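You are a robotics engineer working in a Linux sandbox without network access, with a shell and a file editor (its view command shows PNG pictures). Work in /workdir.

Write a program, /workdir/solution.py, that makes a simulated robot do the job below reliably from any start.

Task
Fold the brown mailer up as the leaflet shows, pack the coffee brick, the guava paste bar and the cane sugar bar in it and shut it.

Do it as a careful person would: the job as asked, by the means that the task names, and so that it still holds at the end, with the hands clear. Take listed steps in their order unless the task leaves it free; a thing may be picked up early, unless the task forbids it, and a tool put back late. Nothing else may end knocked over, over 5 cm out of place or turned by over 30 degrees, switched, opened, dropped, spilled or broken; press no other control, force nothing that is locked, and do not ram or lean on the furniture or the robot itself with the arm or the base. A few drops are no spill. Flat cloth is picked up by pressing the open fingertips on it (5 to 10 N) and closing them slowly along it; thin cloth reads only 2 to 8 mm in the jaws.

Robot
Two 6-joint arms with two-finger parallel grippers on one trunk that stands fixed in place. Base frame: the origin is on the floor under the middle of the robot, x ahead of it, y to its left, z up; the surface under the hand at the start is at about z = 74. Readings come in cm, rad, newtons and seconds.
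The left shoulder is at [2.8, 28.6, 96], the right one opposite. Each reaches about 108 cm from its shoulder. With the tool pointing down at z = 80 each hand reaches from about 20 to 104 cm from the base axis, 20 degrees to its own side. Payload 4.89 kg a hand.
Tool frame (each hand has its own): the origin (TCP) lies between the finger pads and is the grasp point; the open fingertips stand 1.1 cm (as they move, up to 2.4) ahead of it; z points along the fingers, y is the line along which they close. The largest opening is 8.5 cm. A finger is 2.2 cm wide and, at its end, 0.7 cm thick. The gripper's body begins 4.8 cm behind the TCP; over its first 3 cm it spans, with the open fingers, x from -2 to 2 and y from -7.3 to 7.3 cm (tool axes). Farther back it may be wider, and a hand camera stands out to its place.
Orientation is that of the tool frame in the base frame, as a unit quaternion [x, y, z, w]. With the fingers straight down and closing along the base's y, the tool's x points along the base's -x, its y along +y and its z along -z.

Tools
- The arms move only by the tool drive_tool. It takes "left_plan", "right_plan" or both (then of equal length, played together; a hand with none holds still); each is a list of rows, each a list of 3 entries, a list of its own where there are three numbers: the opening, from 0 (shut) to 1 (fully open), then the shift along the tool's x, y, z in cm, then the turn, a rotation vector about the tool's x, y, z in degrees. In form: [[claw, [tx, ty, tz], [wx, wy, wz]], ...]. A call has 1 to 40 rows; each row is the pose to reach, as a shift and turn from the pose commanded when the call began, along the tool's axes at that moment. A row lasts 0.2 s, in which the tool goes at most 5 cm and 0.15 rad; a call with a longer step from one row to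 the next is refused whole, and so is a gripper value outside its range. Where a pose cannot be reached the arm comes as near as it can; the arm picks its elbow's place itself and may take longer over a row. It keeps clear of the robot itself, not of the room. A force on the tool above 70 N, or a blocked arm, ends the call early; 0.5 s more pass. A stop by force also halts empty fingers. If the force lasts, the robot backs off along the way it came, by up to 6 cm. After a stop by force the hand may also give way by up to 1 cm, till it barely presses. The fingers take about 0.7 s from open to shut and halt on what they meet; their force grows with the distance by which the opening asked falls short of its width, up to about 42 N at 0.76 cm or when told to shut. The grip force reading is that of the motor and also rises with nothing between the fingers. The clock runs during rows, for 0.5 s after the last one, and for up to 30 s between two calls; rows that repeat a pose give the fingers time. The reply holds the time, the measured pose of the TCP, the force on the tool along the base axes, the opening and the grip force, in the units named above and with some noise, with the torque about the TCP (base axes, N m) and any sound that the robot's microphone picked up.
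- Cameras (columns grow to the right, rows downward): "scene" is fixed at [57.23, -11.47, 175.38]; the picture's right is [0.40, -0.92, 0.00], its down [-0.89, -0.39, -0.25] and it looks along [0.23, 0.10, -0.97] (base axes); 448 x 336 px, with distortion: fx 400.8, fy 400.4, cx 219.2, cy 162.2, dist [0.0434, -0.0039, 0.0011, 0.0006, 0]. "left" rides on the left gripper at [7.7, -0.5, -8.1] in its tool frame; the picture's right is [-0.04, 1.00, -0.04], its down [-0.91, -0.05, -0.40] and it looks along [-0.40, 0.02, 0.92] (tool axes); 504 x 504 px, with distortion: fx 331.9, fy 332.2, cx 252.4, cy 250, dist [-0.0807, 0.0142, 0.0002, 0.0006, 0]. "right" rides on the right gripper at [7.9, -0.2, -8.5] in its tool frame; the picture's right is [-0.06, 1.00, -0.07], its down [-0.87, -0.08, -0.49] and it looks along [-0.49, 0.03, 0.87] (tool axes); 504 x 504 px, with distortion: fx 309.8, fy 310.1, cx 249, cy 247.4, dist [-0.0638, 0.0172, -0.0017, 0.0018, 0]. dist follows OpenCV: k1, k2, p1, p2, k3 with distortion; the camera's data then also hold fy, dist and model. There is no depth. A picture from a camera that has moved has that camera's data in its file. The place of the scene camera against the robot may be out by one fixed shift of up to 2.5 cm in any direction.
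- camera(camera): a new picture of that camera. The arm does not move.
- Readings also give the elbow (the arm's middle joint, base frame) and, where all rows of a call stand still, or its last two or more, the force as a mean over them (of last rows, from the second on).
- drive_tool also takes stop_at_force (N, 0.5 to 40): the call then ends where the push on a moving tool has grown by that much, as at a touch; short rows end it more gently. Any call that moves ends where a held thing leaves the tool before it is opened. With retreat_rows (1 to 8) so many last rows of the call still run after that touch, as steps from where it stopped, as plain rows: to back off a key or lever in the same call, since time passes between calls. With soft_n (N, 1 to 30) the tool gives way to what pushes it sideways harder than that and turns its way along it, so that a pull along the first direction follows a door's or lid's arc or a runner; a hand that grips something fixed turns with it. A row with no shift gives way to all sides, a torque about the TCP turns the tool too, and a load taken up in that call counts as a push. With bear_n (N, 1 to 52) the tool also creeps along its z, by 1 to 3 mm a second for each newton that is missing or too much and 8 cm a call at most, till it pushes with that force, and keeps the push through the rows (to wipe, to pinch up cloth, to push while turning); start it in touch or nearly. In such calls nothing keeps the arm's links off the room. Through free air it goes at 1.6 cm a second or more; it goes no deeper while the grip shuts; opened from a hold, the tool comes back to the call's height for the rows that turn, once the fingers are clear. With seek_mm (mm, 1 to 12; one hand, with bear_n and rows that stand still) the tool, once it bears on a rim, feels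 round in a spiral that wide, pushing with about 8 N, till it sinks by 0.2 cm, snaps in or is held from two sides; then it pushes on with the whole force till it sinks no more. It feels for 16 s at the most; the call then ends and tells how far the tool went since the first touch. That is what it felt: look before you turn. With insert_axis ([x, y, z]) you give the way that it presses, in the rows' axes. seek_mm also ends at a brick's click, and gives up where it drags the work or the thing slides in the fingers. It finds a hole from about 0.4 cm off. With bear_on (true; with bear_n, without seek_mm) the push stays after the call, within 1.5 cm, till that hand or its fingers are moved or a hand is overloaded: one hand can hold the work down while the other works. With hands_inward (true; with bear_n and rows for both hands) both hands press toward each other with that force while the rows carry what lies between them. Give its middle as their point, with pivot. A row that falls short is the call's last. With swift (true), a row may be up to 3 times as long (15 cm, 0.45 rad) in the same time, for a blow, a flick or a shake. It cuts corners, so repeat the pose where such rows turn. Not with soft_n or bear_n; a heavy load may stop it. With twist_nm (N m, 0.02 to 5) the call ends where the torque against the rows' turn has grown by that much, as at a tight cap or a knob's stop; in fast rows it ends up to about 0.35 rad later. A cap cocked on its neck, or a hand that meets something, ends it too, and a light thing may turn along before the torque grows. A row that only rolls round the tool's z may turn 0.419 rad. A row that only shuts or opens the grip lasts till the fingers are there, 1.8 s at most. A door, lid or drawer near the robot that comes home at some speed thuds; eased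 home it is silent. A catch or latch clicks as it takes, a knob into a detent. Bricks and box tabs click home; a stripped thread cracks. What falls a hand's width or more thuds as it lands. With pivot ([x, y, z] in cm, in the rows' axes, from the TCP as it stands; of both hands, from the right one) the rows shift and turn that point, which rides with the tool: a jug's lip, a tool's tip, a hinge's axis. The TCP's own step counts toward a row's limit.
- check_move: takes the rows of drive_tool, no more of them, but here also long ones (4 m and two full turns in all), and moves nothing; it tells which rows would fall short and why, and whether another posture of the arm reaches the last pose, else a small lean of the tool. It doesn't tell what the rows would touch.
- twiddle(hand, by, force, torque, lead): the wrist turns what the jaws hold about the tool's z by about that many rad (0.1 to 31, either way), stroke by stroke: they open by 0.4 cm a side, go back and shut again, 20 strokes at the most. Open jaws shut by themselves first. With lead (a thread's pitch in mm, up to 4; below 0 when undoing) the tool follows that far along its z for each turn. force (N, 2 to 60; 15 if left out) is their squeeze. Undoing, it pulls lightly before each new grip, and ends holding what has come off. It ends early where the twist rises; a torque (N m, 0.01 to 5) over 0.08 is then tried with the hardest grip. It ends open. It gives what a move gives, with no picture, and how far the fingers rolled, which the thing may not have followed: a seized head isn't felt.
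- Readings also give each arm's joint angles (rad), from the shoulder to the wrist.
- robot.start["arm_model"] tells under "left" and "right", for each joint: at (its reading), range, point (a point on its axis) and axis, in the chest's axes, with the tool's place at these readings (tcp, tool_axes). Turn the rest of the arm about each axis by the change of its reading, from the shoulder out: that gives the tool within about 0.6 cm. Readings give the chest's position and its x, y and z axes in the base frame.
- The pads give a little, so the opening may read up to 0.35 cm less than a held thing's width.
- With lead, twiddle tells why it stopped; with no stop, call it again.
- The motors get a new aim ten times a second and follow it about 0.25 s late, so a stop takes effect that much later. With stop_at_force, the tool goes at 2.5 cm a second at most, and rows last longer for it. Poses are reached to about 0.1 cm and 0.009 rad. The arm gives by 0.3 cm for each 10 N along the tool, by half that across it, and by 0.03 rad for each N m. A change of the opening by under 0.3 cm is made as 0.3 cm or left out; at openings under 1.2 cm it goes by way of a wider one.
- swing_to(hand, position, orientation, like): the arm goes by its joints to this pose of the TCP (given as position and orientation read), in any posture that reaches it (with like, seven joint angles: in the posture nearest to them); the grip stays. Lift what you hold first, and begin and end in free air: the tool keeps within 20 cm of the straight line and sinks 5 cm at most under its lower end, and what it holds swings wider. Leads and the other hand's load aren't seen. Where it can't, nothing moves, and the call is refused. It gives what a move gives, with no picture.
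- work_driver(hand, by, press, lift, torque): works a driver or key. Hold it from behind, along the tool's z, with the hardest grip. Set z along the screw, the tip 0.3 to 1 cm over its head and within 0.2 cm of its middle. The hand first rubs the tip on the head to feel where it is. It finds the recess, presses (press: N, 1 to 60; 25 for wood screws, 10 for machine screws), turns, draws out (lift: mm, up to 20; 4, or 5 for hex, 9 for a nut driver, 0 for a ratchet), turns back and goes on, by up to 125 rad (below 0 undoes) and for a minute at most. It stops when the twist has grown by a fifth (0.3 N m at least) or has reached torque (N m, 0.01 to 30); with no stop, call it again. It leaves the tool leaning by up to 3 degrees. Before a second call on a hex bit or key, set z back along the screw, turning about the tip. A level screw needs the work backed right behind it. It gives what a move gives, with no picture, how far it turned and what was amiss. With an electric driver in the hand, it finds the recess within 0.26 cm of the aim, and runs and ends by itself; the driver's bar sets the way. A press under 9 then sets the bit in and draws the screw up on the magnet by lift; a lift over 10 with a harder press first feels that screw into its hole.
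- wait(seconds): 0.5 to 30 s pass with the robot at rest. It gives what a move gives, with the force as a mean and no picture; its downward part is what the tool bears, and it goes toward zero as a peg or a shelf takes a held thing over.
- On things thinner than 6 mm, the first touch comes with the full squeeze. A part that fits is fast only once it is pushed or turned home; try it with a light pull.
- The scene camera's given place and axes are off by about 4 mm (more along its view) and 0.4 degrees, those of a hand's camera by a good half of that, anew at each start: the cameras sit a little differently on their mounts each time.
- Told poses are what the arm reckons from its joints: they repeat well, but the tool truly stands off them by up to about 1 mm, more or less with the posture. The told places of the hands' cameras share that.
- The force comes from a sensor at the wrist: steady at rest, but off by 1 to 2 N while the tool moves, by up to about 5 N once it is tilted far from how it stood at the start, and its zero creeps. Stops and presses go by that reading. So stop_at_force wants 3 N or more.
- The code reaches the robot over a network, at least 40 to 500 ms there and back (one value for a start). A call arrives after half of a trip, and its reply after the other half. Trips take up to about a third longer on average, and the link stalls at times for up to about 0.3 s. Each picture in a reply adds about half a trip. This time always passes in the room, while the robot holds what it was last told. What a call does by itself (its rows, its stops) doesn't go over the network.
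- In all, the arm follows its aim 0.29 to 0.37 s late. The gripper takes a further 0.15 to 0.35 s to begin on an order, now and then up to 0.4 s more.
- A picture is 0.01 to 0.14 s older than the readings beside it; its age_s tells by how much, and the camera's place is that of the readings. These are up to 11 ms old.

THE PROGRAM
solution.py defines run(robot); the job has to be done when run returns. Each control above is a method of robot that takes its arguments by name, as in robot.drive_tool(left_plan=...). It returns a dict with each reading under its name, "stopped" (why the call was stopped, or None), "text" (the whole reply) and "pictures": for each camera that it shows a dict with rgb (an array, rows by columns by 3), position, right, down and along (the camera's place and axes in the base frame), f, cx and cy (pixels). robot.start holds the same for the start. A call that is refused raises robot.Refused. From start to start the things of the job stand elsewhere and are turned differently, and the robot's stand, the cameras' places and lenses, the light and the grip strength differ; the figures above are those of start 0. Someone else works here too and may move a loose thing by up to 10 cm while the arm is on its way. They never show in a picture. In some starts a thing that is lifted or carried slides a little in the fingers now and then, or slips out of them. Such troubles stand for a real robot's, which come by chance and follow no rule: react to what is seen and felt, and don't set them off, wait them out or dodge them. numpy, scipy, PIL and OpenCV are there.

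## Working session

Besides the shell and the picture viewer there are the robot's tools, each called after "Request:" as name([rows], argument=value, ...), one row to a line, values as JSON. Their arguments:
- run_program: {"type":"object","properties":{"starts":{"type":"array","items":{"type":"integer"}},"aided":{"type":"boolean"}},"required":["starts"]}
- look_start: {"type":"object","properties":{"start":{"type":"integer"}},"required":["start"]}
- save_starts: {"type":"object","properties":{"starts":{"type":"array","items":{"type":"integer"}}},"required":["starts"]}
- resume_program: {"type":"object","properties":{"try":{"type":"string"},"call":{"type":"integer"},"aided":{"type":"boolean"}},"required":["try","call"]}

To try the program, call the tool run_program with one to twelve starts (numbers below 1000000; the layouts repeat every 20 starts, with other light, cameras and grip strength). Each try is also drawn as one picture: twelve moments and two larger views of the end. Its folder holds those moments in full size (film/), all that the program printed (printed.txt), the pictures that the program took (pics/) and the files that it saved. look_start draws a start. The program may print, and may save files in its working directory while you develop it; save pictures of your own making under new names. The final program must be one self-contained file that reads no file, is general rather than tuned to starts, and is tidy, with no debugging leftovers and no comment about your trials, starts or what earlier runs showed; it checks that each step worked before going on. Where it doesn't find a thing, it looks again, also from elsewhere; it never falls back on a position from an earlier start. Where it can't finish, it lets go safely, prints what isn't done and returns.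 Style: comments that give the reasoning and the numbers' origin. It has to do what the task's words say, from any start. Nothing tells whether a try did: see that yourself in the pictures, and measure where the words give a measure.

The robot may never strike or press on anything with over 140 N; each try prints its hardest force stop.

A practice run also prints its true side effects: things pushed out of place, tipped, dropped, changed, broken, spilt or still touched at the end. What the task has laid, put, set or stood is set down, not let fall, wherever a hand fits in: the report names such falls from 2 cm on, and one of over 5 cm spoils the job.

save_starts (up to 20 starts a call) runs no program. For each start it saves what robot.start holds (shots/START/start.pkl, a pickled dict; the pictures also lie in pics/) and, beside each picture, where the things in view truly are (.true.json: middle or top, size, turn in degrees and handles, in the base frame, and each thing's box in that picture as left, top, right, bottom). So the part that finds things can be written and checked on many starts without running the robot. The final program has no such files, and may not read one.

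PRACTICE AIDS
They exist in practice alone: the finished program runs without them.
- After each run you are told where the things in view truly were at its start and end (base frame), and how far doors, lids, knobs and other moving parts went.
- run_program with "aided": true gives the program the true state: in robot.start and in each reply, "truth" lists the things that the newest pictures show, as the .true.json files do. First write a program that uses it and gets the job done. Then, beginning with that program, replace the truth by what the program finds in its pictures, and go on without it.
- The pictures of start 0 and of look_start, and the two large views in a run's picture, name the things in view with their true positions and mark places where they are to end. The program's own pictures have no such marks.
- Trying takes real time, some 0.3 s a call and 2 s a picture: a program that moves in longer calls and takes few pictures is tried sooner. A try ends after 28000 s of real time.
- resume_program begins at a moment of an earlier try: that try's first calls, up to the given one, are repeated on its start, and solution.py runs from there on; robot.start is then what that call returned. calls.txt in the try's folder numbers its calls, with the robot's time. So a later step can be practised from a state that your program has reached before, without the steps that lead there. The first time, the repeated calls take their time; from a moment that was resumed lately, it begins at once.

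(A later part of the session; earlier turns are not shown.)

Request:
run_program(starts=[201,202,203,205,208,209,210,212,213,215,216,217], aided=true)

```text
start 201: the program crashed; ended at 241 s after 116 calls; force stops 0; side effects: gift box is still touched; gift box front is still touched; picture: runs/042_start201/film.png
truly, at the start (base frame, cm): brown mailer middle [70.7, -12.6, 74.1], turned 66.0 degrees; coffee brick middle [54.8, -35.5, 75.0], turned 77.0 degrees; brown mailer inside top [70.4, -12.5, 74.3], turned 66.0 degrees; guava paste bar middle [83.8, 15.8, 74.8], turned -106.0 degrees; cane sugar bar middle [66.1, -44.6, 74.8], turned -26.0 degrees; brown mailer right lid wing middle [59.8, 3.8, 74.1], turned to 0.0 degrees (shut 90.0, open 0.0); brown mailer tuck flap middle [48.3, -2.7, 74.1], turned to -0.0 degrees (shut 90.0, open 0.0); brown mailer right back ear middle [67.7, 1.0, 74.1], turned to 0.0 degrees (shut 90.0, open 0.0); brown mailer lid middle [55.5, -5.9, 74.1], turned to -0.0 degrees (shut 90.0, open 0.0); brown mailer back wall middle [63.0, -9.2, 74.1], turned to -0.0 degrees (shut 90.0, open 0.0); brown mailer left inner wall middle [62.7, -30.6, 74.1], turned to -0.0 degrees (shut 90.0, open 0.0); brown mailer right outer wall middle [75.8, -1.1, 74.1], turned to -0.0 degrees (shut 90.0, open 0.0); brown mailer right wall top middle [77.3, 2.2, 74.1], turned to -0.0 degrees (shut 90.0, open 0.0); brown mailer left wall top middle [64.2, -27.4, 74.1], turned to -0.0 degrees (shut 90.0, open 0.0); brown mailer right inner wall middle [78.7, 5.4, 74.1], turned to -0.0 degrees (shut 90.0, open 0.0); brown mailer left lid wing middle [51.2, -15.6, 74.1], turned to 0.0 degrees (shut 90.0, open 0.0)
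truly, at the end (base frame, cm): brown mailer middle [71.7, -12.6, 74.1], turned -90.0 degrees; coffee brick middle [54.8, -35.5, 75.0], turned 77.0 degrees; brown mailer inside top [72.1, -12.6, 74.3], turned -90.0 degrees; guava paste bar middle [83.8, 15.8, 74.8], turned -106.0 degrees; cane sugar bar middle [66.1, -44.6, 74.8], turned -26.0 degrees; brown mailer front wall middle [63.3, -12.5, 74.4], turned to 4.5 degrees (shut 90.0, open 0.0); brown mailer back wall middle [76.9, -12.6, 77.4], turned to 88.7 degrees (shut 90.0, open 0.0); brown mailer right outer wall middle [71.6, -25.2, 74.1], turned to 0.1 degrees (shut 90.0, open 0.0); brown mailer lid middle [77.0, -12.6, 85.6], turned to 0.3 degrees (shut 90.0, open 0.0); brown mailer right front ear middle [63.4, -23.8, 74.4], turned to 1.2 degrees (shut 90.0, open 0.0); brown mailer left front ear middle [63.5, -1.3, 74.4], turned to 0.0 degrees (shut 90.0, open 0.0); brown mailer right lid wing middle [77.0, -23.2, 85.6], turned to 0.0 degrees (shut 90.0, open 0.0); brown mailer right wall top middle [71.6, -28.8, 74.1], turned to -0.3 degrees (shut 90.0, open 0.0); brown mailer left back ear middle [78.3, -1.8, 77.2], turned to -38.1 degrees (shut 90.0, open 0.0); brown mailer left outer wall middle [71.7, 0.0, 74.1], turned to 0.1 degrees (shut 90.0, open 0.0); brown mailer right inner wall middle [71.6, -32.3, 74.1], turned to 0.3 degrees (shut 90.0, open 0.0)
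truly, parts that move: brown mailer right lid wing turns from 90 (shut) to 0 (open) degrees: 0 at the start, 0 to 0 on the way, 0 at the end; brown mailer tuck flap turns from 90 (shut) to 0 (open) degrees: -0 at the start, -0.6 to 1.1 on the way, 1.1 at the end; brown mailer right back ear turns from 90 (shut) to 0 (open) degrees: 0 at the start, -74.2 to 0 on the way, -38.1 at the end; brown mailer lid turns from 90 (shut) to 0 (open) degrees: -0 at the start, -0.2 to 6.9 on the way, 0.3 at the end; brown mailer back wall turns from 90 (shut) to 0 (open) degrees: -0 at the start, -0 to 161.4 on the way, 88.7 at the end; brown mailer left inner wall turns from 90 (shut) to 0 (open) degrees: -0 at the start, -0 to -0 on the way, -0 at the end; brown mailer right outer wall turns from 90 (shut) to 0 (open) degrees: -0 at the start, -0 to 0.2 on the way, 0.1 at the end; brown mailer right wall top turns from 90 (shut) to 0 (open) degrees: -0 at the start, -0.4 to -0 on the way, -0.3 at the end
Trouble: the front wall did not come up.
Traceback (most recent call last):
  File "solution.py", line 1803, in run
    def run(robot): real_run(Spy(robot))
                    ~~~~~~~~^^^^^^^^^^^^
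  File "solution.py", line 1712, in run
    if not job.attempt(*step):
           ~~~~~~~~~~~^^^^^^^
  File "solution.py", line 1801, in att
    log('STEP',spy.n,step.__name__,*[getattr(x,'name',x) for x in a],'t=%.0f'%job.arms.reading['t']); return attempt(step,*a)
                                                                                                             ~~~~~~~^^^^^^^^^
  File "solution.py", line 1700, in attempt
    step(*arguments)
    ~~~~^^^^^^^^^^^^
  File "solution.py", line 1107, in crease_front
    angles = [0.5, 1.5, 3, 5, 7.5] * flat + [*sweep(10, 90, 5), *sweep(80, 50, 10)]
             ~~~~~~~~~~~~~~~~~~~~~~^~~~~~
TypeError: can't multiply sequence by non-int of type 'numpy.bool'

start 202: the program ran to its end; ended at 697 s after 325 calls; force stops 0; side effects: none; picture: runs/042_start202/film.png
truly, at the start (base frame, cm): brown mailer middle [59.9, -13.2, 74.8], turned -90.0 degrees; coffee brick middle [52.8, 13.2, 75.6], turned 76.0 degrees; brown mailer inside top [60.3, -13.2, 75.0], turned -90.0 degrees; guava paste bar middle [73.6, -46.8, 75.5], turned -141.0 degrees; cane sugar bar middle [51.6, -48.8, 75.6], turned -114.0 degrees; brown mailer right inner wall middle [59.7, -32.9, 74.8], turned to -0.0 degrees (shut 90.0, open 0.0); brown mailer right wall top middle [59.7, -29.4, 74.8], turned to -0.0 degrees (shut 90.0, open 0.0); brown mailer right outer wall middle [59.8, -25.8, 74.8], turned to -0.0 degrees (shut 90.0, open 0.0); brown mailer right back ear middle [68.0, -24.5, 74.8], turned to 0.0 degrees (shut 90.0, open 0.0); brown mailer right front ear middle [51.5, -24.4, 74.8], turned to -0.0 degrees (shut 90.0, open 0.0); brown mailer left inner wall middle [60.0, 6.5, 74.8], turned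 to -0.0 degrees (shut 90.0, open 0.0); brown mailer left wall top middle [60.0, 3.0, 74.8], turned to -0.0 degrees (shut 90.0, open 0.0); brown mailer left outer wall middle [59.9, -0.6, 74.8], turned to -0.0 degrees (shut 90.0, open 0.0); brown mailer left front ear middle [51.7, -1.9, 74.8], turned to -0.0 degrees (shut 90.0, open 0.0); brown mailer right lid wing middle [76.4, -23.9, 74.8], turned to 0.0 degrees (shut 90.0, open 0.0); brown mailer left back ear middle [68.2, -2.0, 74.8], turned to 0.0 degrees (shut 90.0, open 0.0)
truly, at the end (base frame, cm): brown mailer middle [60.5, -13.1, 74.8], turned -92.0 degrees; brown mailer right wall top middle [60.2, -22.1, 81.3], turned to 94.7 degrees (shut 90.0, open 0.0); brown mailer left wall top middle [60.8, -4.1, 81.3], turned to 94.3 degrees (shut 90.0, open 0.0); brown mailer right outer wall middle [60.2, -22.5, 78.1], turned to 89.6 degrees (shut 90.0, open 0.0); brown mailer left outer wall middle [60.8, -3.8, 78.1], turned to 89.6 degrees (shut 90.0, open 0.0); brown mailer right inner wall middle [60.2, -21.8, 78.1], turned to 84.6 degrees (shut 90.0, open 0.0); brown mailer right lid wing middle [60.4, -21.1, 78.7], turned to 95.0 degrees (shut 90.0, open 0.0); brown mailer left inner wall middle [60.8, -4.5, 78.1], turned to 85.0 degrees (shut 90.0, open 0.0); brown mailer left lid wing middle [60.9, -5.2, 78.7], turned to 95.5 degrees (shut 90.0, open 0.0); brown mailer lid middle [60.5, -13.1, 81.1], turned to 91.4 degrees (shut 90.0, open 0.0); brown mailer back wall middle [65.6, -13.3, 78.1], turned to 91.1 degrees (shut 90.0, open 0.0); brown mailer tuck flap middle [55.6, -13.0, 78.0], turned to 88.2 degrees (shut 90.0, open 0.0); brown mailer front wall middle [55.3, -13.0, 78.0], turned to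 89.3 degrees (shut 90.0, open 0.0); leaflet middle [100.9, -18.3, 87.9], turned -98.0 degrees
truly, parts that move: brown mailer right inner wall turns from 90 (shut) to 0 (open) degrees: -0 at the start, -0 to 109.4 on the way, 84.6 at the end; brown mailer right wall top turns from 90 (shut) to 0 (open) degrees: -0 at the start, -0.3 to 97.6 on the way, 94.7 at the end; brown mailer right outer wall turns from 90 (shut) to 0 (open) degrees: -0 at the start, -0 to 90.4 on the way, 89.6 at the end; brown mailer right back ear turns from 90 (shut) to 0 (open) degrees: 0 at the start, -74 to 159 on the way, 89.5 at the end; brown mailer right front ear turns from 90 (shut) to 0 (open) degrees: -0 at the start, -68.5 to 163.2 on the way, 89.5 at the end; brown mailer left inner wall turns from 90 (shut) to 0 (open) degrees: -0 at the start, -0 to 109.3 on the way, 85 at the end; brown mailer left wall top turns from 90 (shut) to 0 (open) degrees: -0 at the start, -0.3 to 96.5 on the way, 94.3 at the end; brown mailer left outer wall turns from 90 (shut) to 0 (open) degrees: -0 at the start, -0 to 90.4 on the way, 89.6 at the end
The mailer is folded, packed and shut.

start 203: the program ran to its end; ended at 752 s after 356 calls; force stops 0; side effects: none; picture: runs/042_start203/film.png
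truly, at the start (base frame, cm): brown mailer middle [76.0, 3.3, 73.2], turned -107.0 degrees; coffee brick middle [67.0, 33.6, 74.1], turned -82.0 degrees; brown mailer inside top [76.4, 3.2, 73.3], turned -107.0 degrees; guava paste bar middle [74.9, -37.0, 73.8], turned -80.0 degrees; cane sugar bar middle [83.0, -29.4, 73.9], turned -29.0 degrees; brown mailer right inner wall middle [70.4, -15.6, 73.2], turned to -0.0 degrees (shut 90.0, open 0.0); brown mailer right wall top middle [71.4, -12.2, 73.2], turned to -0.0 degrees (shut 90.0, open 0.0); brown mailer right outer wall middle [72.4, -8.8, 73.2], turned to -0.0 degrees (shut 90.0, open 0.0); brown mailer right back ear middle [80.7, -9.8, 73.2], turned to 0.0 degrees (shut 90.0, open 0.0); brown mailer left front ear middle [71.3, 16.4, 73.2], turned to -0.0 degrees (shut 90.0, open 0.0); brown mailer left inner wall middle [81.6, 22.2, 73.2], turned to -0.0 degrees (shut 90.0, open 0.0); brown mailer left wall top middle [80.6, 18.8, 73.2], turned to -0.0 degrees (shut 90.0, open 0.0); brown mailer right front ear middle [64.8, -5.1, 73.2], turned to -0.0 degrees (shut 90.0, open 0.0); brown mailer right lid wing middle [88.9, -11.6, 73.2], turned to 0.0 degrees (shut 90.0, open 0.0); brown mailer left outer wall middle [79.6, 15.4, 73.2], turned to -0.0 degrees (shut 90.0, open 0.0); brown mailer front wall middle [67.9, 5.7, 73.2], turned to 0.0 degrees (shut 90.0, open 0.0)
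truly, at the end (base frame, cm): brown mailer middle [76.5, 3.9, 73.2], turned -104.0 degrees; brown mailer right wall top middle [74.3, -4.9, 79.7], turned to 94.2 degrees (shut 90.0, open 0.0); brown mailer left wall top middle [78.7, 12.6, 79.7], turned to 89.8 degrees (shut 90.0, open 0.0); brown mailer right outer wall middle [74.2, -5.2, 76.5], turned to 89.6 degrees (shut 90.0, open 0.0); brown mailer left outer wall middle [78.8, 12.9, 76.5], turned to 89.6 degrees (shut 90.0, open 0.0); brown mailer right inner wall middle [74.4, -4.5, 76.5], turned to 85.1 degrees (shut 90.0, open 0.0); brown mailer right lid wing middle [74.7, -3.9, 77.1], turned to 95.3 degrees (shut 90.0, open 0.0); brown mailer left inner wall middle [78.6, 12.2, 76.5], turned to 89.5 degrees (shut 90.0, open 0.0); brown mailer left lid wing middle [78.6, 11.5, 77.1], turned to 97.6 degrees (shut 90.0, open 0.0); brown mailer lid middle [76.5, 3.8, 79.5], turned to 91.4 degrees (shut 90.0, open 0.0); brown mailer front wall middle [71.4, 5.1, 76.4], turned to 89.3 degrees (shut 90.0, open 0.0); brown mailer tuck flap middle [71.7, 5.1, 76.4], turned to 88.2 degrees (shut 90.0, open 0.0); brown mailer back wall middle [81.4, 2.6, 76.5], turned to 91.1 degrees (shut 90.0, open 0.0)
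truly, parts that move: brown mailer right inner wall turns from 90 (shut) to 0 (open) degrees: -0 at the start, -0 to 110.8 on the way, 85.1 at the end; brown mailer right wall top turns from 90 (shut) to 0 (open) degrees: -0 at the start, -0.4 to 97.3 on the way, 94.2 at the end; brown mailer right outer wall turns from 90 (shut) to 0 (open) degrees: -0 at the start, -0 to 90.4 on the way, 89.6 at the end; brown mailer right back ear turns from 90 (shut) to 0 (open) degrees: 0 at the start, -76.8 to 164.1 on the way, 89.5 at the end; brown mailer left front ear turns from 90 (shut) to 0 (open) degrees: -0 at the start, -73 to 166 on the way, 89.4 at the end; brown mailer left inner wall turns from 90 (shut) to 0 (open) degrees: -0 at the start, -0 to 109.6 on the way, 89.5 at the end; brown mailer left wall top turns from 90 (shut) to 0 (open) degrees: -0 at the start, -0.4 to 89.9 on the way, 89.8 at the end; brown mailer right front ear turns from 90 (shut) to 0 (open) degrees: -0 at the start, -73 to 167 on the way, 89.5 at the end
Trouble: the coffee brick is not between the fingers.
Trouble: the cane sugar bar is not between the fingers.
The mailer is folded, packed and shut.

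start 205: the program ran to its end; ended at 680 s after 325 calls; force stops 0; side effects: none; picture: runs/042_start205/film.png
truly, at the start (base frame, cm): brown mailer middle [63.3, 1.0, 74.8], turned -110.0 degrees; coffee brick middle [65.7, -21.2, 75.6], turned -113.0 degrees; brown mailer inside top [63.6, 0.9, 75.0], turned -110.0 degrees; guava paste bar middle [87.5, -27.1, 75.6], turned -134.0 degrees; cane sugar bar middle [57.1, 27.7, 75.4], turned -154.0 degrees; brown mailer right inner wall middle [56.4, -17.4, 74.8], turned to -0.0 degrees (shut 90.0, open 0.0); brown mailer right wall top middle [57.6, -14.2, 74.8], turned to -0.0 degrees (shut 90.0, open 0.0); brown mailer right outer wall middle [58.9, -10.8, 74.8], turned to -0.0 degrees (shut 90.0, open 0.0); brown mailer right back ear middle [67.1, -12.4, 74.8], turned to 0.0 degrees (shut 90.0, open 0.0); brown mailer right lid wing middle [75.2, -14.7, 74.8], turned to 0.0 degrees (shut 90.0, open 0.0); brown mailer left inner wall middle [70.1, 19.5, 74.8], turned to -0.0 degrees (shut 90.0, open 0.0); brown mailer right front ear middle [51.6, -6.7, 74.8], turned to -0.0 degrees (shut 90.0, open 0.0); brown mailer left wall top middle [68.9, 16.2, 74.8], turned to -0.0 degrees (shut 90.0, open 0.0); brown mailer left front ear middle [59.4, 14.4, 74.8], turned to -0.0 degrees (shut 90.0, open 0.0); brown mailer left outer wall middle [67.6, 12.8, 74.8], turned to -0.0 degrees (shut 90.0, open 0.0); brown mailer back wall middle [71.1, -1.9, 74.8], turned to -0.0 degrees (shut 90.0, open 0.0)
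truly, at the end (base frame, cm): brown mailer middle [63.3, 1.7, 74.8], turned -108.0 degrees; brown mailer right wall top middle [60.5, -6.9, 81.3], turned to 93.7 degrees (shut 90.0, open 0.0); brown mailer left wall top middle [66.0, 10.3, 81.3], turned to 94.6 degrees (shut 90.0, open 0.0); brown mailer right outer wall middle [60.4, -7.2, 78.1], turned to 89.6 degrees (shut 90.0, open 0.0); brown mailer left outer wall middle [66.1, 10.6, 78.1], turned to 89.6 degrees (shut 90.0, open 0.0); brown mailer right inner wall middle [60.7, -6.6, 78.1], turned to 85.7 degrees (shut 90.0, open 0.0); brown mailer right lid wing middle [61.0, -6.0, 78.7], turned to 95.2 degrees (shut 90.0, open 0.0); brown mailer left inner wall middle [65.9, 9.9, 78.1], turned to 84.7 degrees (shut 90.0, open 0.0); brown mailer left lid wing middle [65.9, 9.2, 78.7], turned to 95.2 degrees (shut 90.0, open 0.0); brown mailer lid middle [63.3, 1.7, 81.1], turned to 91.4 degrees (shut 90.0, open 0.0); brown mailer front wall middle [58.3, 3.3, 78.0], turned to 89.3 degrees (shut 90.0, open 0.0); brown mailer tuck flap middle [58.6, 3.2, 78.0], turned to 88.2 degrees (shut 90.0, open 0.0); brown mailer back wall middle [68.1, 0.1, 78.1], turned to 91.1 degrees (shut 90.0, open 0.0); leaflet middle [103.3, 21.2, 87.9], turned -79.0 degrees
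truly, parts that move: brown mailer right inner wall turns from 90 (shut) to 0 (open) degrees: -0 at the start, -0 to 109.5 on the way, 85.7 at the end; brown mailer right wall top turns from 90 (shut) to 0 (open) degrees: -0 at the start, -0.3 to 96.5 on the way, 93.7 at the end; brown mailer right outer wall turns from 90 (shut) to 0 (open) degrees: -0 at the start, -0 to 90.4 on the way, 89.6 at the end; brown mailer right back ear turns from 90 (shut) to 0 (open) degrees: 0 at the start, -77.4 to 163 on the way, 89.5 at the end; brown mailer right lid wing turns from 90 (shut) to 0 (open) degrees: 0 at the start, -0.6 to 171.4 on the way, 95.2 at the end; brown mailer left inner wall turns from 90 (shut) to 0 (open) degrees: -0 at the start, -0 to 109.4 on the way, 84.7 at the end; brown mailer right front ear turns from 90 (shut) to 0 (open) degrees: -0 at the start, -74.4 to 167 on the way, 89.5 at the end; brown mailer left wall top turns from 90 (shut) to 0 (open) degrees: -0 at the start, -0.4 to 94.7 on the way, 94.6 at the end
The mailer is folded, packed and shut.

start 208: the program ran to its end; ended at 751 s after 325 calls; force stops 0; side effects: none; picture: runs/042_start208/film.png
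truly, at the start (base frame, cm): brown mailer middle [57.6, -8.5, 75.1], turned -108.0 degrees; coffee brick middle [75.9, 18.5, 75.9], turned -115.0 degrees; brown mailer inside top [57.9, -8.6, 75.2], turned -108.0 degrees; guava paste bar middle [77.1, -33.7, 75.8], turned -158.0 degrees; cane sugar bar middle [47.1, -37.4, 75.8], turned 107.0 degrees; brown mailer left front ear middle [53.2, 4.8, 75.1], turned to -0.0 degrees (shut 90.0, open 0.0); brown mailer left inner wall middle [63.6, 10.2, 75.1], turned to -0.0 degrees (shut 90.0, open 0.0); brown mailer left wall top middle [62.6, 6.9, 75.1], turned to -0.0 degrees (shut 90.0, open 0.0); brown mailer left outer wall middle [61.5, 3.5, 75.1], turned to -0.0 degrees (shut 90.0, open 0.0); brown mailer front wall middle [49.6, -5.9, 75.1], turned to 0.0 degrees (shut 90.0, open 0.0); brown mailer left back ear middle [68.9, -0.4, 75.1], turned to 0.0 degrees (shut 90.0, open 0.0); brown mailer back wall middle [65.6, -11.1, 75.1], turned to -0.0 degrees (shut 90.0, open 0.0); brown mailer left lid wing middle [76.6, -3.6, 75.1], turned to 0.0 degrees (shut 90.0, open 0.0); brown mailer right inner wall middle [51.5, -27.2, 75.1], turned to -0.0 degrees (shut 90.0, open 0.0); brown mailer right wall top middle [52.5, -23.9, 75.1], turned to -0.0 degrees (shut 90.0, open 0.0); brown mailer right front ear middle [46.2, -16.6, 75.1], turned to -0.0 degrees (shut 90.0, open 0.0)
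truly, at the end (base frame, cm): brown mailer middle [57.7, -8.0, 75.1], turned -106.0 degrees; brown mailer right wall top middle [55.2, -16.7, 81.6], turned to 94.7 degrees (shut 90.0, open 0.0); brown mailer left wall top middle [60.1, 0.7, 81.6], turned to 85.6 degrees (shut 90.0, open 0.0); brown mailer right outer wall middle [55.2, -17.0, 78.4], turned to 89.6 degrees (shut 90.0, open 0.0); brown mailer left outer wall middle [60.2, 1.0, 78.4], turned to 89.6 degrees (shut 90.0, open 0.0); brown mailer right inner wall middle [55.3, -16.3, 78.4], turned to 84.6 degrees (shut 90.0, open 0.0); brown mailer right lid wing middle [55.7, -15.7, 79.0], turned to 95.2 degrees (shut 90.0, open 0.0); brown mailer left inner wall middle [60.0, 0.3, 78.5], turned to 93.8 degrees (shut 90.0, open 0.0); brown mailer left lid wing middle [60.0, -0.3, 79.0], turned to 95.4 degrees (shut 90.0, open 0.0); brown mailer lid middle [57.7, -8.0, 81.4], turned to 91.4 degrees (shut 90.0, open 0.0); brown mailer front wall middle [52.7, -6.6, 78.3], turned to 89.3 degrees (shut 90.0, open 0.0); brown mailer tuck flap middle [53.0, -6.7, 78.2], turned to 88.2 degrees (shut 90.0, open 0.0); brown mailer back wall middle [62.6, -9.3, 78.3], turned to 91.1 degrees (shut 90.0, open 0.0)
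truly, parts that move: brown mailer left front ear turns from 90 (shut) to 0 (open) degrees: -0 at the start, -68.1 to 166 on the way, 89.4 at the end; brown mailer left inner wall turns from 90 (shut) to 0 (open) degrees: -0 at the start, -0 to 109 on the way, 93.8 at the end; brown mailer left wall top turns from 90 (shut) to 0 (open) degrees: -0 at the start, -0.4 to 97.2 on the way, 85.6 at the end; brown mailer left outer wall turns from 90 (shut) to 0 (open) degrees: -0 at the start, -0 to 90.4 on the way, 89.6 at the end; brown mailer front wall turns from 90 (shut) to 0 (open) degrees: 0 at the start, 0 to 159.9 on the way, 89.3 at the end; brown mailer left back ear turns from 90 (shut) to 0 (open) degrees: 0 at the start, -75.6 to 161.6 on the way, 89.4 at the end; brown mailer back wall turns from 90 (shut) to 0 (open) degrees: -0 at the start, -0 to 161.8 on the way, 91.1 at the end; brown mailer left lid wing turns from 90 (shut) to 0 (open) degrees: 0 at the start, 0 to 172 on the way, 95.4 at the end
The mailer is folded, packed and shut.

start 209: the program ran to its end; ended at 849 s after 361 calls; force stops 0; side effects: none; picture: runs/042_start209/film.png
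truly, at the start (base frame, cm): brown mailer middle [81.4, 0.7, 74.4], turned 93.0 degrees; coffee brick middle [69.6, 25.2, 75.3], turned 1.0 degrees; brown mailer inside top [81.0, 0.7, 74.6], turned 93.0 degrees; guava paste bar middle [58.0, -24.5, 75.1], turned -131.0 degrees; cane sugar bar middle [72.5, -31.5, 75.1], turned -17.0 degrees; brown mailer right back ear middle [72.6, 11.5, 74.4], turned to 0.0 degrees (shut 90.0, open 0.0); brown mailer right lid wing middle [64.3, 10.4, 74.4], turned to 0.0 degrees (shut 90.0, open 0.0); brown mailer right inner wall middle [80.4, 20.3, 74.4], turned to -0.0 degrees (shut 90.0, open 0.0); brown mailer right wall top middle [80.6, 16.8, 74.4], turned to -0.0 degrees (shut 90.0, open 0.0); brown mailer right outer wall middle [80.8, 13.3, 74.4], turned to -0.0 degrees (shut 90.0, open 0.0); brown mailer left lid wing middle [65.4, -10.7, 74.4], turned to 0.0 degrees (shut 90.0, open 0.0); brown mailer lid middle [64.8, -0.2, 74.4], turned to -0.0 degrees (shut 90.0, open 0.0); brown mailer back wall middle [73.0, 0.2, 74.4], turned to -0.0 degrees (shut 90.0, open 0.0); brown mailer right front ear middle [89.1, 12.4, 74.4], turned to -0.0 degrees (shut 90.0, open 0.0); brown mailer tuck flap middle [57.0, -0.6, 74.4], turned to -0.0 degrees (shut 90.0, open 0.0); brown mailer left back ear middle [73.8, -11.0, 74.4], turned to 0.0 degrees (shut 90.0, open 0.0)
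truly, at the end (base frame, cm): brown mailer middle [79.8, -0.1, 74.4], turned -97.0 degrees; brown mailer left wall top middle [80.9, 8.8, 80.9], turned to 94.7 degrees (shut 90.0, open 0.0); brown mailer right wall top middle [78.7, -9.1, 80.9], turned to 94.7 degrees (shut 90.0, open 0.0); brown mailer left outer wall middle [81.0, 9.2, 77.7], turned to 89.6 degrees (shut 90.0, open 0.0); brown mailer right outer wall middle [78.6, -9.4, 77.7], turned to 89.6 degrees (shut 90.0, open 0.0); brown mailer right inner wall middle [78.7, -8.7, 77.7], turned to 84.7 degrees (shut 90.0, open 0.0); brown mailer left inner wall middle [80.9, 8.5, 77.7], turned to 84.7 degrees (shut 90.0, open 0.0); brown mailer right lid wing middle [79.0, -8.1, 78.3], turned to 95.2 degrees (shut 90.0, open 0.0); brown mailer left lid wing middle [81.0, 7.8, 78.3], turned to 95.1 degrees (shut 90.0, open 0.0); brown mailer lid middle [79.8, -0.1, 80.7], turned to 91.4 degrees (shut 90.0, open 0.0); brown mailer back wall middle [84.8, -0.8, 77.7], turned to 91.1 degrees (shut 90.0, open 0.0); brown mailer tuck flap middle [75.0, 0.5, 77.6], turned to 88.2 degrees (shut 90.0, open 0.0); brown mailer front wall middle [74.7, 0.5, 77.6], turned to 89.3 degrees (shut 90.0, open 0.0); leaflet middle [110.7, -7.4, 87.5], turned -92.0 degrees
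truly, parts that move: brown mailer right back ear turns from 90 (shut) to 0 (open) degrees: 0 at the start, -73.2 to 161.5 on the way, 89.5 at the end; brown mailer right lid wing turns from 90 (shut) to 0 (open) degrees: 0 at the start, -0.4 to 170.1 on the way, 95.2 at the end; brown mailer right inner wall turns from 90 (shut) to 0 (open) degrees: -0 at the start, -0 to 101.4 on the way, 84.7 at the end; brown mailer right wall top turns from 90 (shut) to 0 (open) degrees: -0 at the start, -0.4 to 94.8 on the way, 94.7 at the end; brown mailer right outer wall turns from 90 (shut) to 0 (open) degrees: -0 at the start, -0 to 90.4 on the way, 89.6 at the end; brown mailer left lid wing turns from 90 (shut) to 0 (open) degrees: 0 at the start, -0.2 to 172 on the way, 95.1 at the end; brown mailer lid turns from 90 (shut) to 0 (open) degrees: -0 at the start, -4.2 to 91.5 on the way, 91.4 at the end; brown mailer back wall turns from 90 (shut) to 0 (open) degrees: -0 at the start, -0 to 160.8 on the way, 91.1 at the end
The mailer is folded, packed and shut.

start 210: the program ran to its end; ended at 766 s after 329 calls; force stops 0; side effects: none; picture: runs/042_start210/film.png
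truly, at the start (base frame, cm): brown mailer middle [67.2, -2.5, 73.9], turned -106.0 degrees; coffee brick middle [79.5, 23.5, 74.8], turned -24.0 degrees; brown mailer inside top [67.6, -2.6, 74.0], turned -106.0 degrees; guava paste bar middle [61.6, -40.2, 74.5], turned 52.0 degrees; cane sugar bar middle [85.9, -22.5, 74.6], turned -67.0 degrees; brown mailer right inner wall middle [61.8, -21.4, 73.9], turned to -0.0 degrees (shut 90.0, open 0.0); brown mailer left front ear middle [62.4, 10.6, 73.9], turned to -0.0 degrees (shut 90.0, open 0.0); brown mailer left outer wall middle [70.7, 9.6, 73.9], turned to -0.0 degrees (shut 90.0, open 0.0); brown mailer left wall top middle [71.7, 13.0, 73.9], turned to -0.0 degrees (shut 90.0, open 0.0); brown mailer right wall top middle [62.7, -18.1, 73.9], turned to -0.0 degrees (shut 90.0, open 0.0); brown mailer left inner wall middle [72.7, 16.4, 73.9], turned to -0.0 degrees (shut 90.0, open 0.0); brown mailer front wall middle [59.2, -0.2, 73.9], turned to 0.0 degrees (shut 90.0, open 0.0); brown mailer right outer wall middle [63.7, -14.6, 73.9], turned to -0.0 degrees (shut 90.0, open 0.0); brown mailer left back ear middle [78.3, 6.0, 73.9], turned to 0.0 degrees (shut 90.0, open 0.0); brown mailer right back ear middle [72.0, -15.6, 73.9], turned to 0.0 degrees (shut 90.0, open 0.0); brown mailer right front ear middle [56.2, -11.0, 73.9], turned to -0.0 degrees (shut 90.0, open 0.0)
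truly, at the end (base frame, cm): brown mailer middle [68.1, -2.1, 73.9], turned -103.0 degrees; brown mailer right wall top middle [66.1, -10.8, 80.4], turned to 94.3 degrees (shut 90.0, open 0.0); brown mailer left wall top middle [70.2, 6.7, 80.4], turned to 94.7 degrees (shut 90.0, open 0.0); brown mailer right outer wall middle [66.0, -11.2, 77.2], turned to 89.6 degrees (shut 90.0, open 0.0); brown mailer left outer wall middle [70.3, 7.0, 77.2], turned to 89.6 degrees (shut 90.0, open 0.0); brown mailer right inner wall middle [66.1, -10.5, 77.2], turned to 85.0 degrees (shut 90.0, open 0.0); brown mailer left inner wall middle [70.1, 6.3, 77.2], turned to 84.6 degrees (shut 90.0, open 0.0); brown mailer right lid wing middle [66.5, -9.9, 77.8], turned to 95.3 degrees (shut 90.0, open 0.0); brown mailer left lid wing middle [70.1, 5.7, 77.8], turned to 95.3 degrees (shut 90.0, open 0.0); brown mailer lid middle [68.2, -2.1, 80.2], turned to 91.4 degrees (shut 90.0, open 0.0); brown mailer front wall middle [63.1, -0.9, 77.1], turned to 89.3 degrees (shut 90.0, open 0.0); brown mailer tuck flap middle [63.4, -0.9, 77.0], turned to 88.2 degrees (shut 90.0, open 0.0); brown mailer back wall middle [73.1, -3.2, 77.2], turned to 91.1 degrees (shut 90.0, open 0.0)
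truly, parts that move: brown mailer right inner wall turns from 90 (shut) to 0 (open) degrees: -0 at the start, -0 to 100.3 on the way, 85 at the end; brown mailer left front ear turns from 90 (shut) to 0 (open) degrees: -0 at the start, -72.7 to 165.4 on the way, 89.4 at the end; brown mailer left outer wall turns from 90 (shut) to 0 (open) degrees: -0 at the start, -0 to 90.4 on the way, 89.6 at the end; brown mailer left wall top turns from 90 (shut) to 0 (open) degrees: -0 at the start, -0.4 to 94.8 on the way, 94.7 at the end; brown mailer right wall top turns from 90 (shut) to 0 (open) degrees: -0 at the start, -0.4 to 94.3 on the way, 94.3 at the end; brown mailer left inner wall turns from 90 (shut) to 0 (open) degrees: -0 at the start, -0 to 99.4 on the way, 84.6 at the end; brown mailer front wall turns from 90 (shut) to 0 (open) degrees: 0 at the start, 0 to 161.6 on the way, 89.3 at the end; brown mailer right outer wall turns from 90 (shut) to 0 (open) degrees: -0 at the start, -0 to 90.4 on the way, 89.6 at the end
The mailer is folded, packed and shut.

start 212: the program ran to its end; ended at 785 s after 367 calls; force stops 0; side effects: none; picture: runs/042_start212/film.png
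truly, at the start (base frame, cm): brown mailer middle [63.9, -5.4, 73.9], turned -62.0 degrees; coffee brick middle [63.5, -32.8, 74.8], turned -21.0 degrees; brown mailer inside top [64.3, -5.2, 74.1], turned -62.0 degrees; guava paste bar middle [87.6, -22.7, 74.6], turned -28.0 degrees; cane sugar bar middle [54.4, 39.0, 74.6], turned 76.0 degrees; brown mailer left inner wall middle [54.6, 12.0, 73.9], turned to -0.0 degrees (shut 90.0, open 0.0); brown mailer left wall top middle [56.3, 8.9, 73.9], turned to -0.0 degrees (shut 90.0, open 0.0); brown mailer left outer wall middle [58.0, 5.7, 73.9], turned to -0.0 degrees (shut 90.0, open 0.0); brown mailer left back ear middle [65.9, 8.4, 73.9], turned to 0.0 degrees (shut 90.0, open 0.0); brown mailer left front ear middle [51.3, 0.6, 73.9], turned to -0.0 degrees (shut 90.0, open 0.0); brown mailer left lid wing middle [73.5, 11.8, 73.9], turned to 0.0 degrees (shut 90.0, open 0.0); brown mailer right front ear middle [62.0, -19.2, 73.9], turned to -0.0 degrees (shut 90.0, open 0.0); brown mailer right inner wall middle [73.2, -22.7, 73.9], turned to -0.0 degrees (shut 90.0, open 0.0); brown mailer back wall middle [71.3, -1.4, 73.9], turned to -0.0 degrees (shut 90.0, open 0.0); brown mailer front wall middle [56.6, -9.3, 73.9], turned to 0.0 degrees (shut 90.0, open 0.0); brown mailer right wall top middle [71.6, -19.6, 73.9], turned to -0.0 degrees (shut 90.0, open 0.0)
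truly, at the end (base frame, cm): brown mailer middle [64.4, -5.8, 73.9], turned -63.0 degrees; brown mailer left wall top middle [60.3, 2.2, 80.4], turned to 92.8 degrees (shut 90.0, open 0.0); brown mailer right wall top middle [68.6, -13.8, 80.4], turned to 94.7 degrees (shut 90.0, open 0.0); brown mailer left outer wall middle [60.1, 2.5, 77.2], turned to 89.6 degrees (shut 90.0, open 0.0); brown mailer left inner wall middle [60.4, 1.9, 77.2], turned to 86.6 degrees (shut 90.0, open 0.0); brown mailer left lid wing middle [60.9, 1.4, 77.8], turned to 95.4 degrees (shut 90.0, open 0.0); brown mailer right outer wall middle [68.7, -14.1, 77.2], turned to 89.6 degrees (shut 90.0, open 0.0); brown mailer right inner wall middle [68.4, -13.4, 77.2], turned to 84.7 degrees (shut 90.0, open 0.0); brown mailer right lid wing middle [68.2, -12.8, 77.8], turned to 95.5 degrees (shut 90.0, open 0.0); brown mailer lid middle [64.4, -5.8, 80.2], turned to 91.4 degrees (shut 90.0, open 0.0); brown mailer front wall middle [59.8, -8.2, 77.1], turned to 89.2 degrees (shut 90.0, open 0.0); brown mailer tuck flap middle [60.1, -8.0, 77.1], turned to 88.2 degrees (shut 90.0, open 0.0); brown mailer back wall middle [68.9, -3.4, 77.2], turned to 91.1 degrees (shut 90.0, open 0.0)
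truly, parts that move: brown mailer left inner wall turns from 90 (shut) to 0 (open) degrees: -0 at the start, -0 to 109.6 on the way, 86.6 at the end; brown mailer left wall top turns from 90 (shut) to 0 (open) degrees: -0 at the start, -0.3 to 92.8 on the way, 92.8 at the end; brown mailer left outer wall turns from 90 (shut) to 0 (open) degrees: -0 at the start, -0 to 90.4 on the way, 89.6 at the end; brown mailer left back ear turns from 90 (shut) to 0 (open) degrees: 0 at the start, -76.8 to 161.9 on the way, 89.4 at the end; brown mailer left front ear turns from 90 (shut) to 0 (open) degrees: -0 at the start, -70.2 to 165.5 on the way, 89.5 at the end; brown mailer left lid wing turns from 90 (shut) to 0 (open) degrees: 0 at the start, -0.4 to 172 on the way, 95.4 at the end; brown mailer right front ear turns from 90 (shut) to 0 (open) degrees: -0 at the start, -70.2 to 165.1 on the way, 89.5 at the end; brown mailer right inner wall turns from 90 (shut) to 0 (open) degrees: -0 at the start, -0 to 109.4 on the way, 84.7 at the end
Trouble: the coffee brick is not between the fingers.
Trouble: the cane sugar bar is not between the fingers.
The mailer is folded, packed and shut.

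start 213: the program crashed; ended at 285 s after 131 calls; force stops 0; side effects: gift box is still touched; picture: runs/042_start213/film.png
truly, at the start (base frame, cm): brown mailer middle [69.3, -15.3, 75.0], turned -135.0 degrees; coffee brick middle [67.4, 29.1, 75.8], turned 5.0 degrees; brown mailer inside top [69.6, -15.6, 75.2], turned -135.0 degrees; guava paste bar middle [65.6, -46.4, 75.7], turned 117.0 degrees; cane sugar bar middle [58.0, -38.6, 75.7], turned -169.0 degrees; brown mailer left front ear middle [71.4, -1.5, 75.0], turned to -0.0 degrees (shut 90.0, open 0.0); brown mailer right inner wall middle [55.4, -29.2, 75.0], turned to -0.0 degrees (shut 90.0, open 0.0); brown mailer front wall middle [63.4, -9.4, 75.0], turned to 0.0 degrees (shut 90.0, open 0.0); brown mailer right lid wing middle [73.6, -34.5, 75.0], turned to 0.0 degrees (shut 90.0, open 0.0); brown mailer right back ear middle [67.2, -29.1, 75.0], turned to 0.0 degrees (shut 90.0, open 0.0); brown mailer right wall top middle [57.9, -26.8, 75.0], turned to -0.0 degrees (shut 90.0, open 0.0); brown mailer left wall top middle [80.7, -3.8, 75.0], turned to -0.0 degrees (shut 90.0, open 0.0); brown mailer left outer wall middle [78.2, -6.3, 75.0], turned to -0.0 degrees (shut 90.0, open 0.0); brown mailer left inner wall middle [83.2, -1.3, 75.0], turned to -0.0 degrees (shut 90.0, open 0.0); brown mailer right outer wall middle [60.4, -24.2, 75.0], turned to -0.0 degrees (shut 90.0, open 0.0); brown mailer right front ear middle [55.5, -17.4, 75.0], turned to -0.0 degrees (shut 90.0, open 0.0)
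truly, at the end (base frame, cm): brown mailer middle [69.0, -13.8, 75.0], turned -90.0 degrees; coffee brick middle [67.4, 29.1, 75.8], turned 5.0 degrees; brown mailer inside top [69.4, -13.8, 75.2], turned -90.0 degrees; guava paste bar middle [65.6, -46.4, 75.7], turned 117.0 degrees; cane sugar bar middle [58.0, -38.6, 75.7], turned -169.0 degrees; brown mailer front wall middle [61.4, -13.8, 77.1], turned to 39.9 degrees (shut 90.0, open 0.0); brown mailer back wall middle [74.2, -13.8, 78.3], turned to 89.5 degrees (shut 90.0, open 0.0); brown mailer right outer wall middle [69.0, -26.4, 75.0], turned to 0.3 degrees (shut 90.0, open 0.0); brown mailer right front ear middle [61.5, -25.0, 77.0], turned to -0.1 degrees (shut 90.0, open 0.0); brown mailer lid middle [74.3, -13.8, 86.5], turned to 0.0 degrees (shut 90.0, open 0.0); brown mailer left front ear middle [61.6, -2.5, 77.0], turned to 1.1 degrees (shut 90.0, open 0.0); brown mailer right lid wing middle [74.3, -24.4, 86.5], turned to -0.0 degrees (shut 90.0, open 0.0); brown mailer right wall top middle [69.0, -30.0, 75.1], turned to -0.2 degrees (shut 90.0, open 0.0); brown mailer left back ear middle [75.7, -3.1, 78.1], turned to -40.3 degrees (shut 90.0, open 0.0); brown mailer left outer wall middle [69.1, -1.2, 75.0], turned to 0.0 degrees (shut 90.0, open 0.0); brown mailer right inner wall middle [69.0, -33.4, 75.0], turned to -0.2 degrees (shut 90.0, open 0.0)
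truly, parts that move: brown mailer left front ear turns from 90 (shut) to 0 (open) degrees: -0 at the start, -0 to 1.1 on the way, 1.1 at the end; brown mailer right inner wall turns from 90 (shut) to 0 (open) degrees: -0 at the start, -0.2 to -0 on the way, -0.2 at the end; brown mailer front wall turns from 90 (shut) to 0 (open) degrees: 0 at the start, 0 to 57.2 on the way, 39.9 at the end; brown mailer right lid wing turns from 90 (shut) to 0 (open) degrees: 0 at the start, 0 to 0 on the way, -0 at the end; brown mailer right back ear turns from 90 (shut) to 0 (open) degrees: 0 at the start, -76.4 to 0.1 on the way, -40.3 at the end; brown mailer right wall top turns from 90 (shut) to 0 (open) degrees: -0 at the start, -0.3 to -0 on the way, -0.2 at the end; brown mailer left wall top turns from 90 (shut) to 0 (open) degrees: -0 at the start, -0.4 to 1 on the way, -0.4 at the end; brown mailer left outer wall turns from 90 (shut) to 0 (open) degrees: -0 at the start, -0 to 1.2 on the way, 0 at the end
Trouble: the lid did not come up.
Traceback (most recent call last):
  File "solution.py", line 1803, in run
    def run(robot): real_run(Spy(robot))
                    ~~~~~~~~^^^^^^^^^^^^
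  File "solution.py", line 1712, in run
    if not job.attempt(*step):
           ~~~~~~~~~~~^^^^^^^
  File "solution.py", line 1801, in att
    log('STEP',spy.n,step.__name__,*[getattr(x,'name',x) for x in a],'t=%.0f'%job.arms.reading['t']); return attempt(step,*a)
                                                                                                             ~~~~~~~^^^^^^^^^
  File "solution.py", line 1700, in attempt
    step(*arguments)
    ~~~~^^^^^^^^^^^^
  File "solution.py", line 1107, in crease_front
    angles = [0.5, 1.5, 3, 5, 7.5] * flat + [*sweep(10, 90, 5), *sweep(80, 50, 10)]
             ~~~~~~~~~~~~~~~~~~~~~~^~~~~~
TypeError: can't multiply sequence by non-int of type 'numpy.bool'

start 215: the program ran to its end; ended at 700 s after 322 calls; force stops 0; side effects: none; picture: runs/042_start215/film.png
truly, at the start (base frame, cm): brown mailer middle [67.2, 14.1, 73.5], turned -109.0 degrees; coffee brick middle [91.5, -6.1, 74.4], turned 142.0 degrees; brown mailer inside top [67.6, 14.0, 73.7], turned -109.0 degrees; guava paste bar middle [56.9, 44.6, 74.2], turned 59.0 degrees; cane sugar bar middle [78.8, -22.6, 74.3], turned -7.0 degrees; brown mailer right inner wall middle [60.9, -4.5, 73.5], turned to -0.0 degrees (shut 90.0, open 0.0); brown mailer right wall top middle [62.0, -1.2, 73.5], turned to -0.0 degrees (shut 90.0, open 0.0); brown mailer right outer wall middle [63.2, 2.2, 73.5], turned to -0.0 degrees (shut 90.0, open 0.0); brown mailer right front ear middle [55.8, 6.1, 73.5], turned to -0.0 degrees (shut 90.0, open 0.0); brown mailer right back ear middle [71.4, 0.8, 73.5], turned to 0.0 degrees (shut 90.0, open 0.0); brown mailer front wall middle [59.3, 16.8, 73.5], turned to 0.0 degrees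 (shut 90.0, open 0.0); brown mailer left front ear middle [63.1, 27.4, 73.5], turned to -0.0 degrees (shut 90.0, open 0.0); brown mailer right lid wing middle [79.5, -1.3, 73.5], turned to 0.0 degrees (shut 90.0, open 0.0); brown mailer left outer wall middle [71.3, 26.0, 73.5], turned to -0.0 degrees (shut 90.0, open 0.0); brown mailer left wall top middle [72.5, 29.4, 73.5], turned to -0.0 degrees (shut 90.0, open 0.0); brown mailer left inner wall middle [73.6, 32.7, 73.5], turned to -0.0 degrees (shut 90.0, open 0.0)
truly, at the end (base frame, cm): brown mailer middle [67.6, 14.4, 73.5], turned -111.0 degrees; brown mailer right wall top middle [64.3, 6.0, 80.0], turned to 94.7 degrees (shut 90.0, open 0.0); brown mailer left wall top middle [70.8, 22.8, 80.0], turned to 94.7 degrees (shut 90.0, open 0.0); brown mailer right outer wall middle [64.2, 5.7, 76.8], turned to 89.6 degrees (shut 90.0, open 0.0); brown mailer left outer wall middle [70.9, 23.1, 76.8], turned to 89.6 degrees (shut 90.0, open 0.0); brown mailer right inner wall middle [64.5, 6.3, 76.8], turned to 84.7 degrees (shut 90.0, open 0.0); brown mailer right lid wing middle [64.9, 6.9, 77.5], turned to 95.3 degrees (shut 90.0, open 0.0); brown mailer left inner wall middle [70.7, 22.5, 76.8], turned to 84.7 degrees (shut 90.0, open 0.0); brown mailer left lid wing middle [70.6, 21.8, 77.5], turned to 95.1 degrees (shut 90.0, open 0.0); brown mailer lid middle [67.6, 14.4, 79.8], turned to 91.4 degrees (shut 90.0, open 0.0); brown mailer front wall middle [62.7, 16.3, 76.8], turned to 89.2 degrees (shut 90.0, open 0.0); brown mailer tuck flap middle [63.0, 16.2, 76.7], turned to 88.2 degrees (shut 90.0, open 0.0); brown mailer back wall middle [72.3, 12.6, 76.8], turned to 91.1 degrees (shut 90.0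, open 0.0); leaflet middle [107.3, 21.7, 86.7], turned -82.0 degrees
truly, parts that move: brown mailer right inner wall turns from 90 (shut) to 0 (open) degrees: -0 at the start, -0 to 107.8 on the way, 84.7 at the end; brown mailer right wall top turns from 90 (shut) to 0 (open) degrees: -0 at the start, -0.5 to 97.5 on the way, 94.7 at the end; brown mailer right outer wall turns from 90 (shut) to 0 (open) degrees: -0 at the start, -0 to 90.4 on the way, 89.6 at the end; brown mailer right front ear turns from 90 (shut) to 0 (open) degrees: -0 at the start, -71.1 to 165.8 on the way, 89.5 at the end; brown mailer right back ear turns from 90 (shut) to 0 (open) degrees: 0 at the start, -76.3 to 162.7 on the way, 89.5 at the end; brown mailer front wall turns from 90 (shut) to 0 (open) degrees: 0 at the start, 0 to 160.6 on the way, 89.2 at the end; brown mailer left front ear turns from 90 (shut) to 0 (open) degrees: -0 at the start, -71.1 to 163.4 on the way, 89.5 at the end; brown mailer right lid wing turns from 90 (shut) to 0 (open) degrees: 0 at the start, -0.4 to 172 on the way, 95.3 at the end
The mailer is folded, packed and shut.

start 216: the program ran to its end; ended at 667 s after 322 calls; force stops 0; side effects: none; picture: runs/042_start216/film.png
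truly, at the start (base frame, cm): brown mailer middle [70.1, 9.6, 73.5], turned -73.0 degrees; coffee brick middle [78.8, 40.2, 74.4], turned -17.0 degrees; brown mailer inside top [70.4, 9.7, 73.6], turned -73.0 degrees; guava paste bar middle [71.0, -17.4, 74.2], turned 176.0 degrees; cane sugar bar middle [84.8, -16.1, 74.2], turned 163.0 degrees; brown mailer left inner wall middle [64.4, 28.5, 73.5], turned to -0.0 degrees (shut 90.0, open 0.0); brown mailer left wall top middle [65.4, 25.1, 73.5], turned to -0.0 degrees (shut 90.0, open 0.0); brown mailer left outer wall middle [66.5, 21.7, 73.5], turned to -0.0 degrees (shut 90.0, open 0.0); brown mailer right front ear middle [65.4, -3.5, 73.5], turned to -0.0 degrees (shut 90.0, open 0.0); brown mailer left back ear middle [74.7, 22.8, 73.5], turned to 0.0 degrees (shut 90.0, open 0.0); brown mailer left lid wing middle [83.0, 24.5, 73.5], turned to 0.0 degrees (shut 90.0, open 0.0); brown mailer left front ear middle [58.9, 18.1, 73.5], turned to -0.0 degrees (shut 90.0, open 0.0); brown mailer front wall middle [62.0, 7.2, 73.5], turned to 0.0 degrees (shut 90.0, open 0.0); brown mailer right wall top middle [74.7, -5.9, 73.5], turned to -0.0 degrees (shut 90.0, open 0.0); brown mailer right inner wall middle [75.7, -9.2, 73.5], turned to -0.0 degrees (shut 90.0, open 0.0); brown mailer right outer wall middle [73.6, -2.4, 73.5], turned to -0.0 degrees (shut 90.0, open 0.0)
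truly, at the end (base frame, cm): brown mailer middle [69.9, 9.2, 73.5], turned -76.0 degrees; brown mailer left wall top middle [67.7, 17.9, 80.0], turned to 92.3 degrees (shut 90.0, open 0.0); brown mailer right wall top middle [72.1, 0.4, 80.0], turned to 94.6 degrees (shut 90.0, open 0.0); brown mailer left outer wall middle [67.6, 18.2, 76.8], turned to 89.6 degrees (shut 90.0, open 0.0); brown mailer right outer wall middle [72.2, 0.1, 76.8], turned to 89.6 degrees (shut 90.0, open 0.0); brown mailer left inner wall middle [67.8, 17.5, 76.8], turned to 87.1 degrees (shut 90.0, open 0.0); brown mailer left lid wing middle [68.1, 16.9, 77.4], turned to 95.2 degrees (shut 90.0, open 0.0); brown mailer right inner wall middle [72.0, 0.8, 76.8], turned to 84.7 degrees (shut 90.0, open 0.0); brown mailer right lid wing middle [72.0, 1.4, 77.4], turned to 95.1 degrees (shut 90.0, open 0.0); brown mailer lid middle [70.0, 9.2, 79.8], turned to 91.4 degrees (shut 90.0, open 0.0); brown mailer front wall middle [64.9, 7.9, 76.7], turned to 89.3 degrees (shut 90.0, open 0.0); brown mailer tuck flap middle [65.2, 8.0, 76.6], turned to 88.2 degrees (shut 90.0, open 0.0); brown mailer back wall middle [74.9, 10.4, 76.8], turned to 91.1 degrees (shut 90.0, open 0.0)
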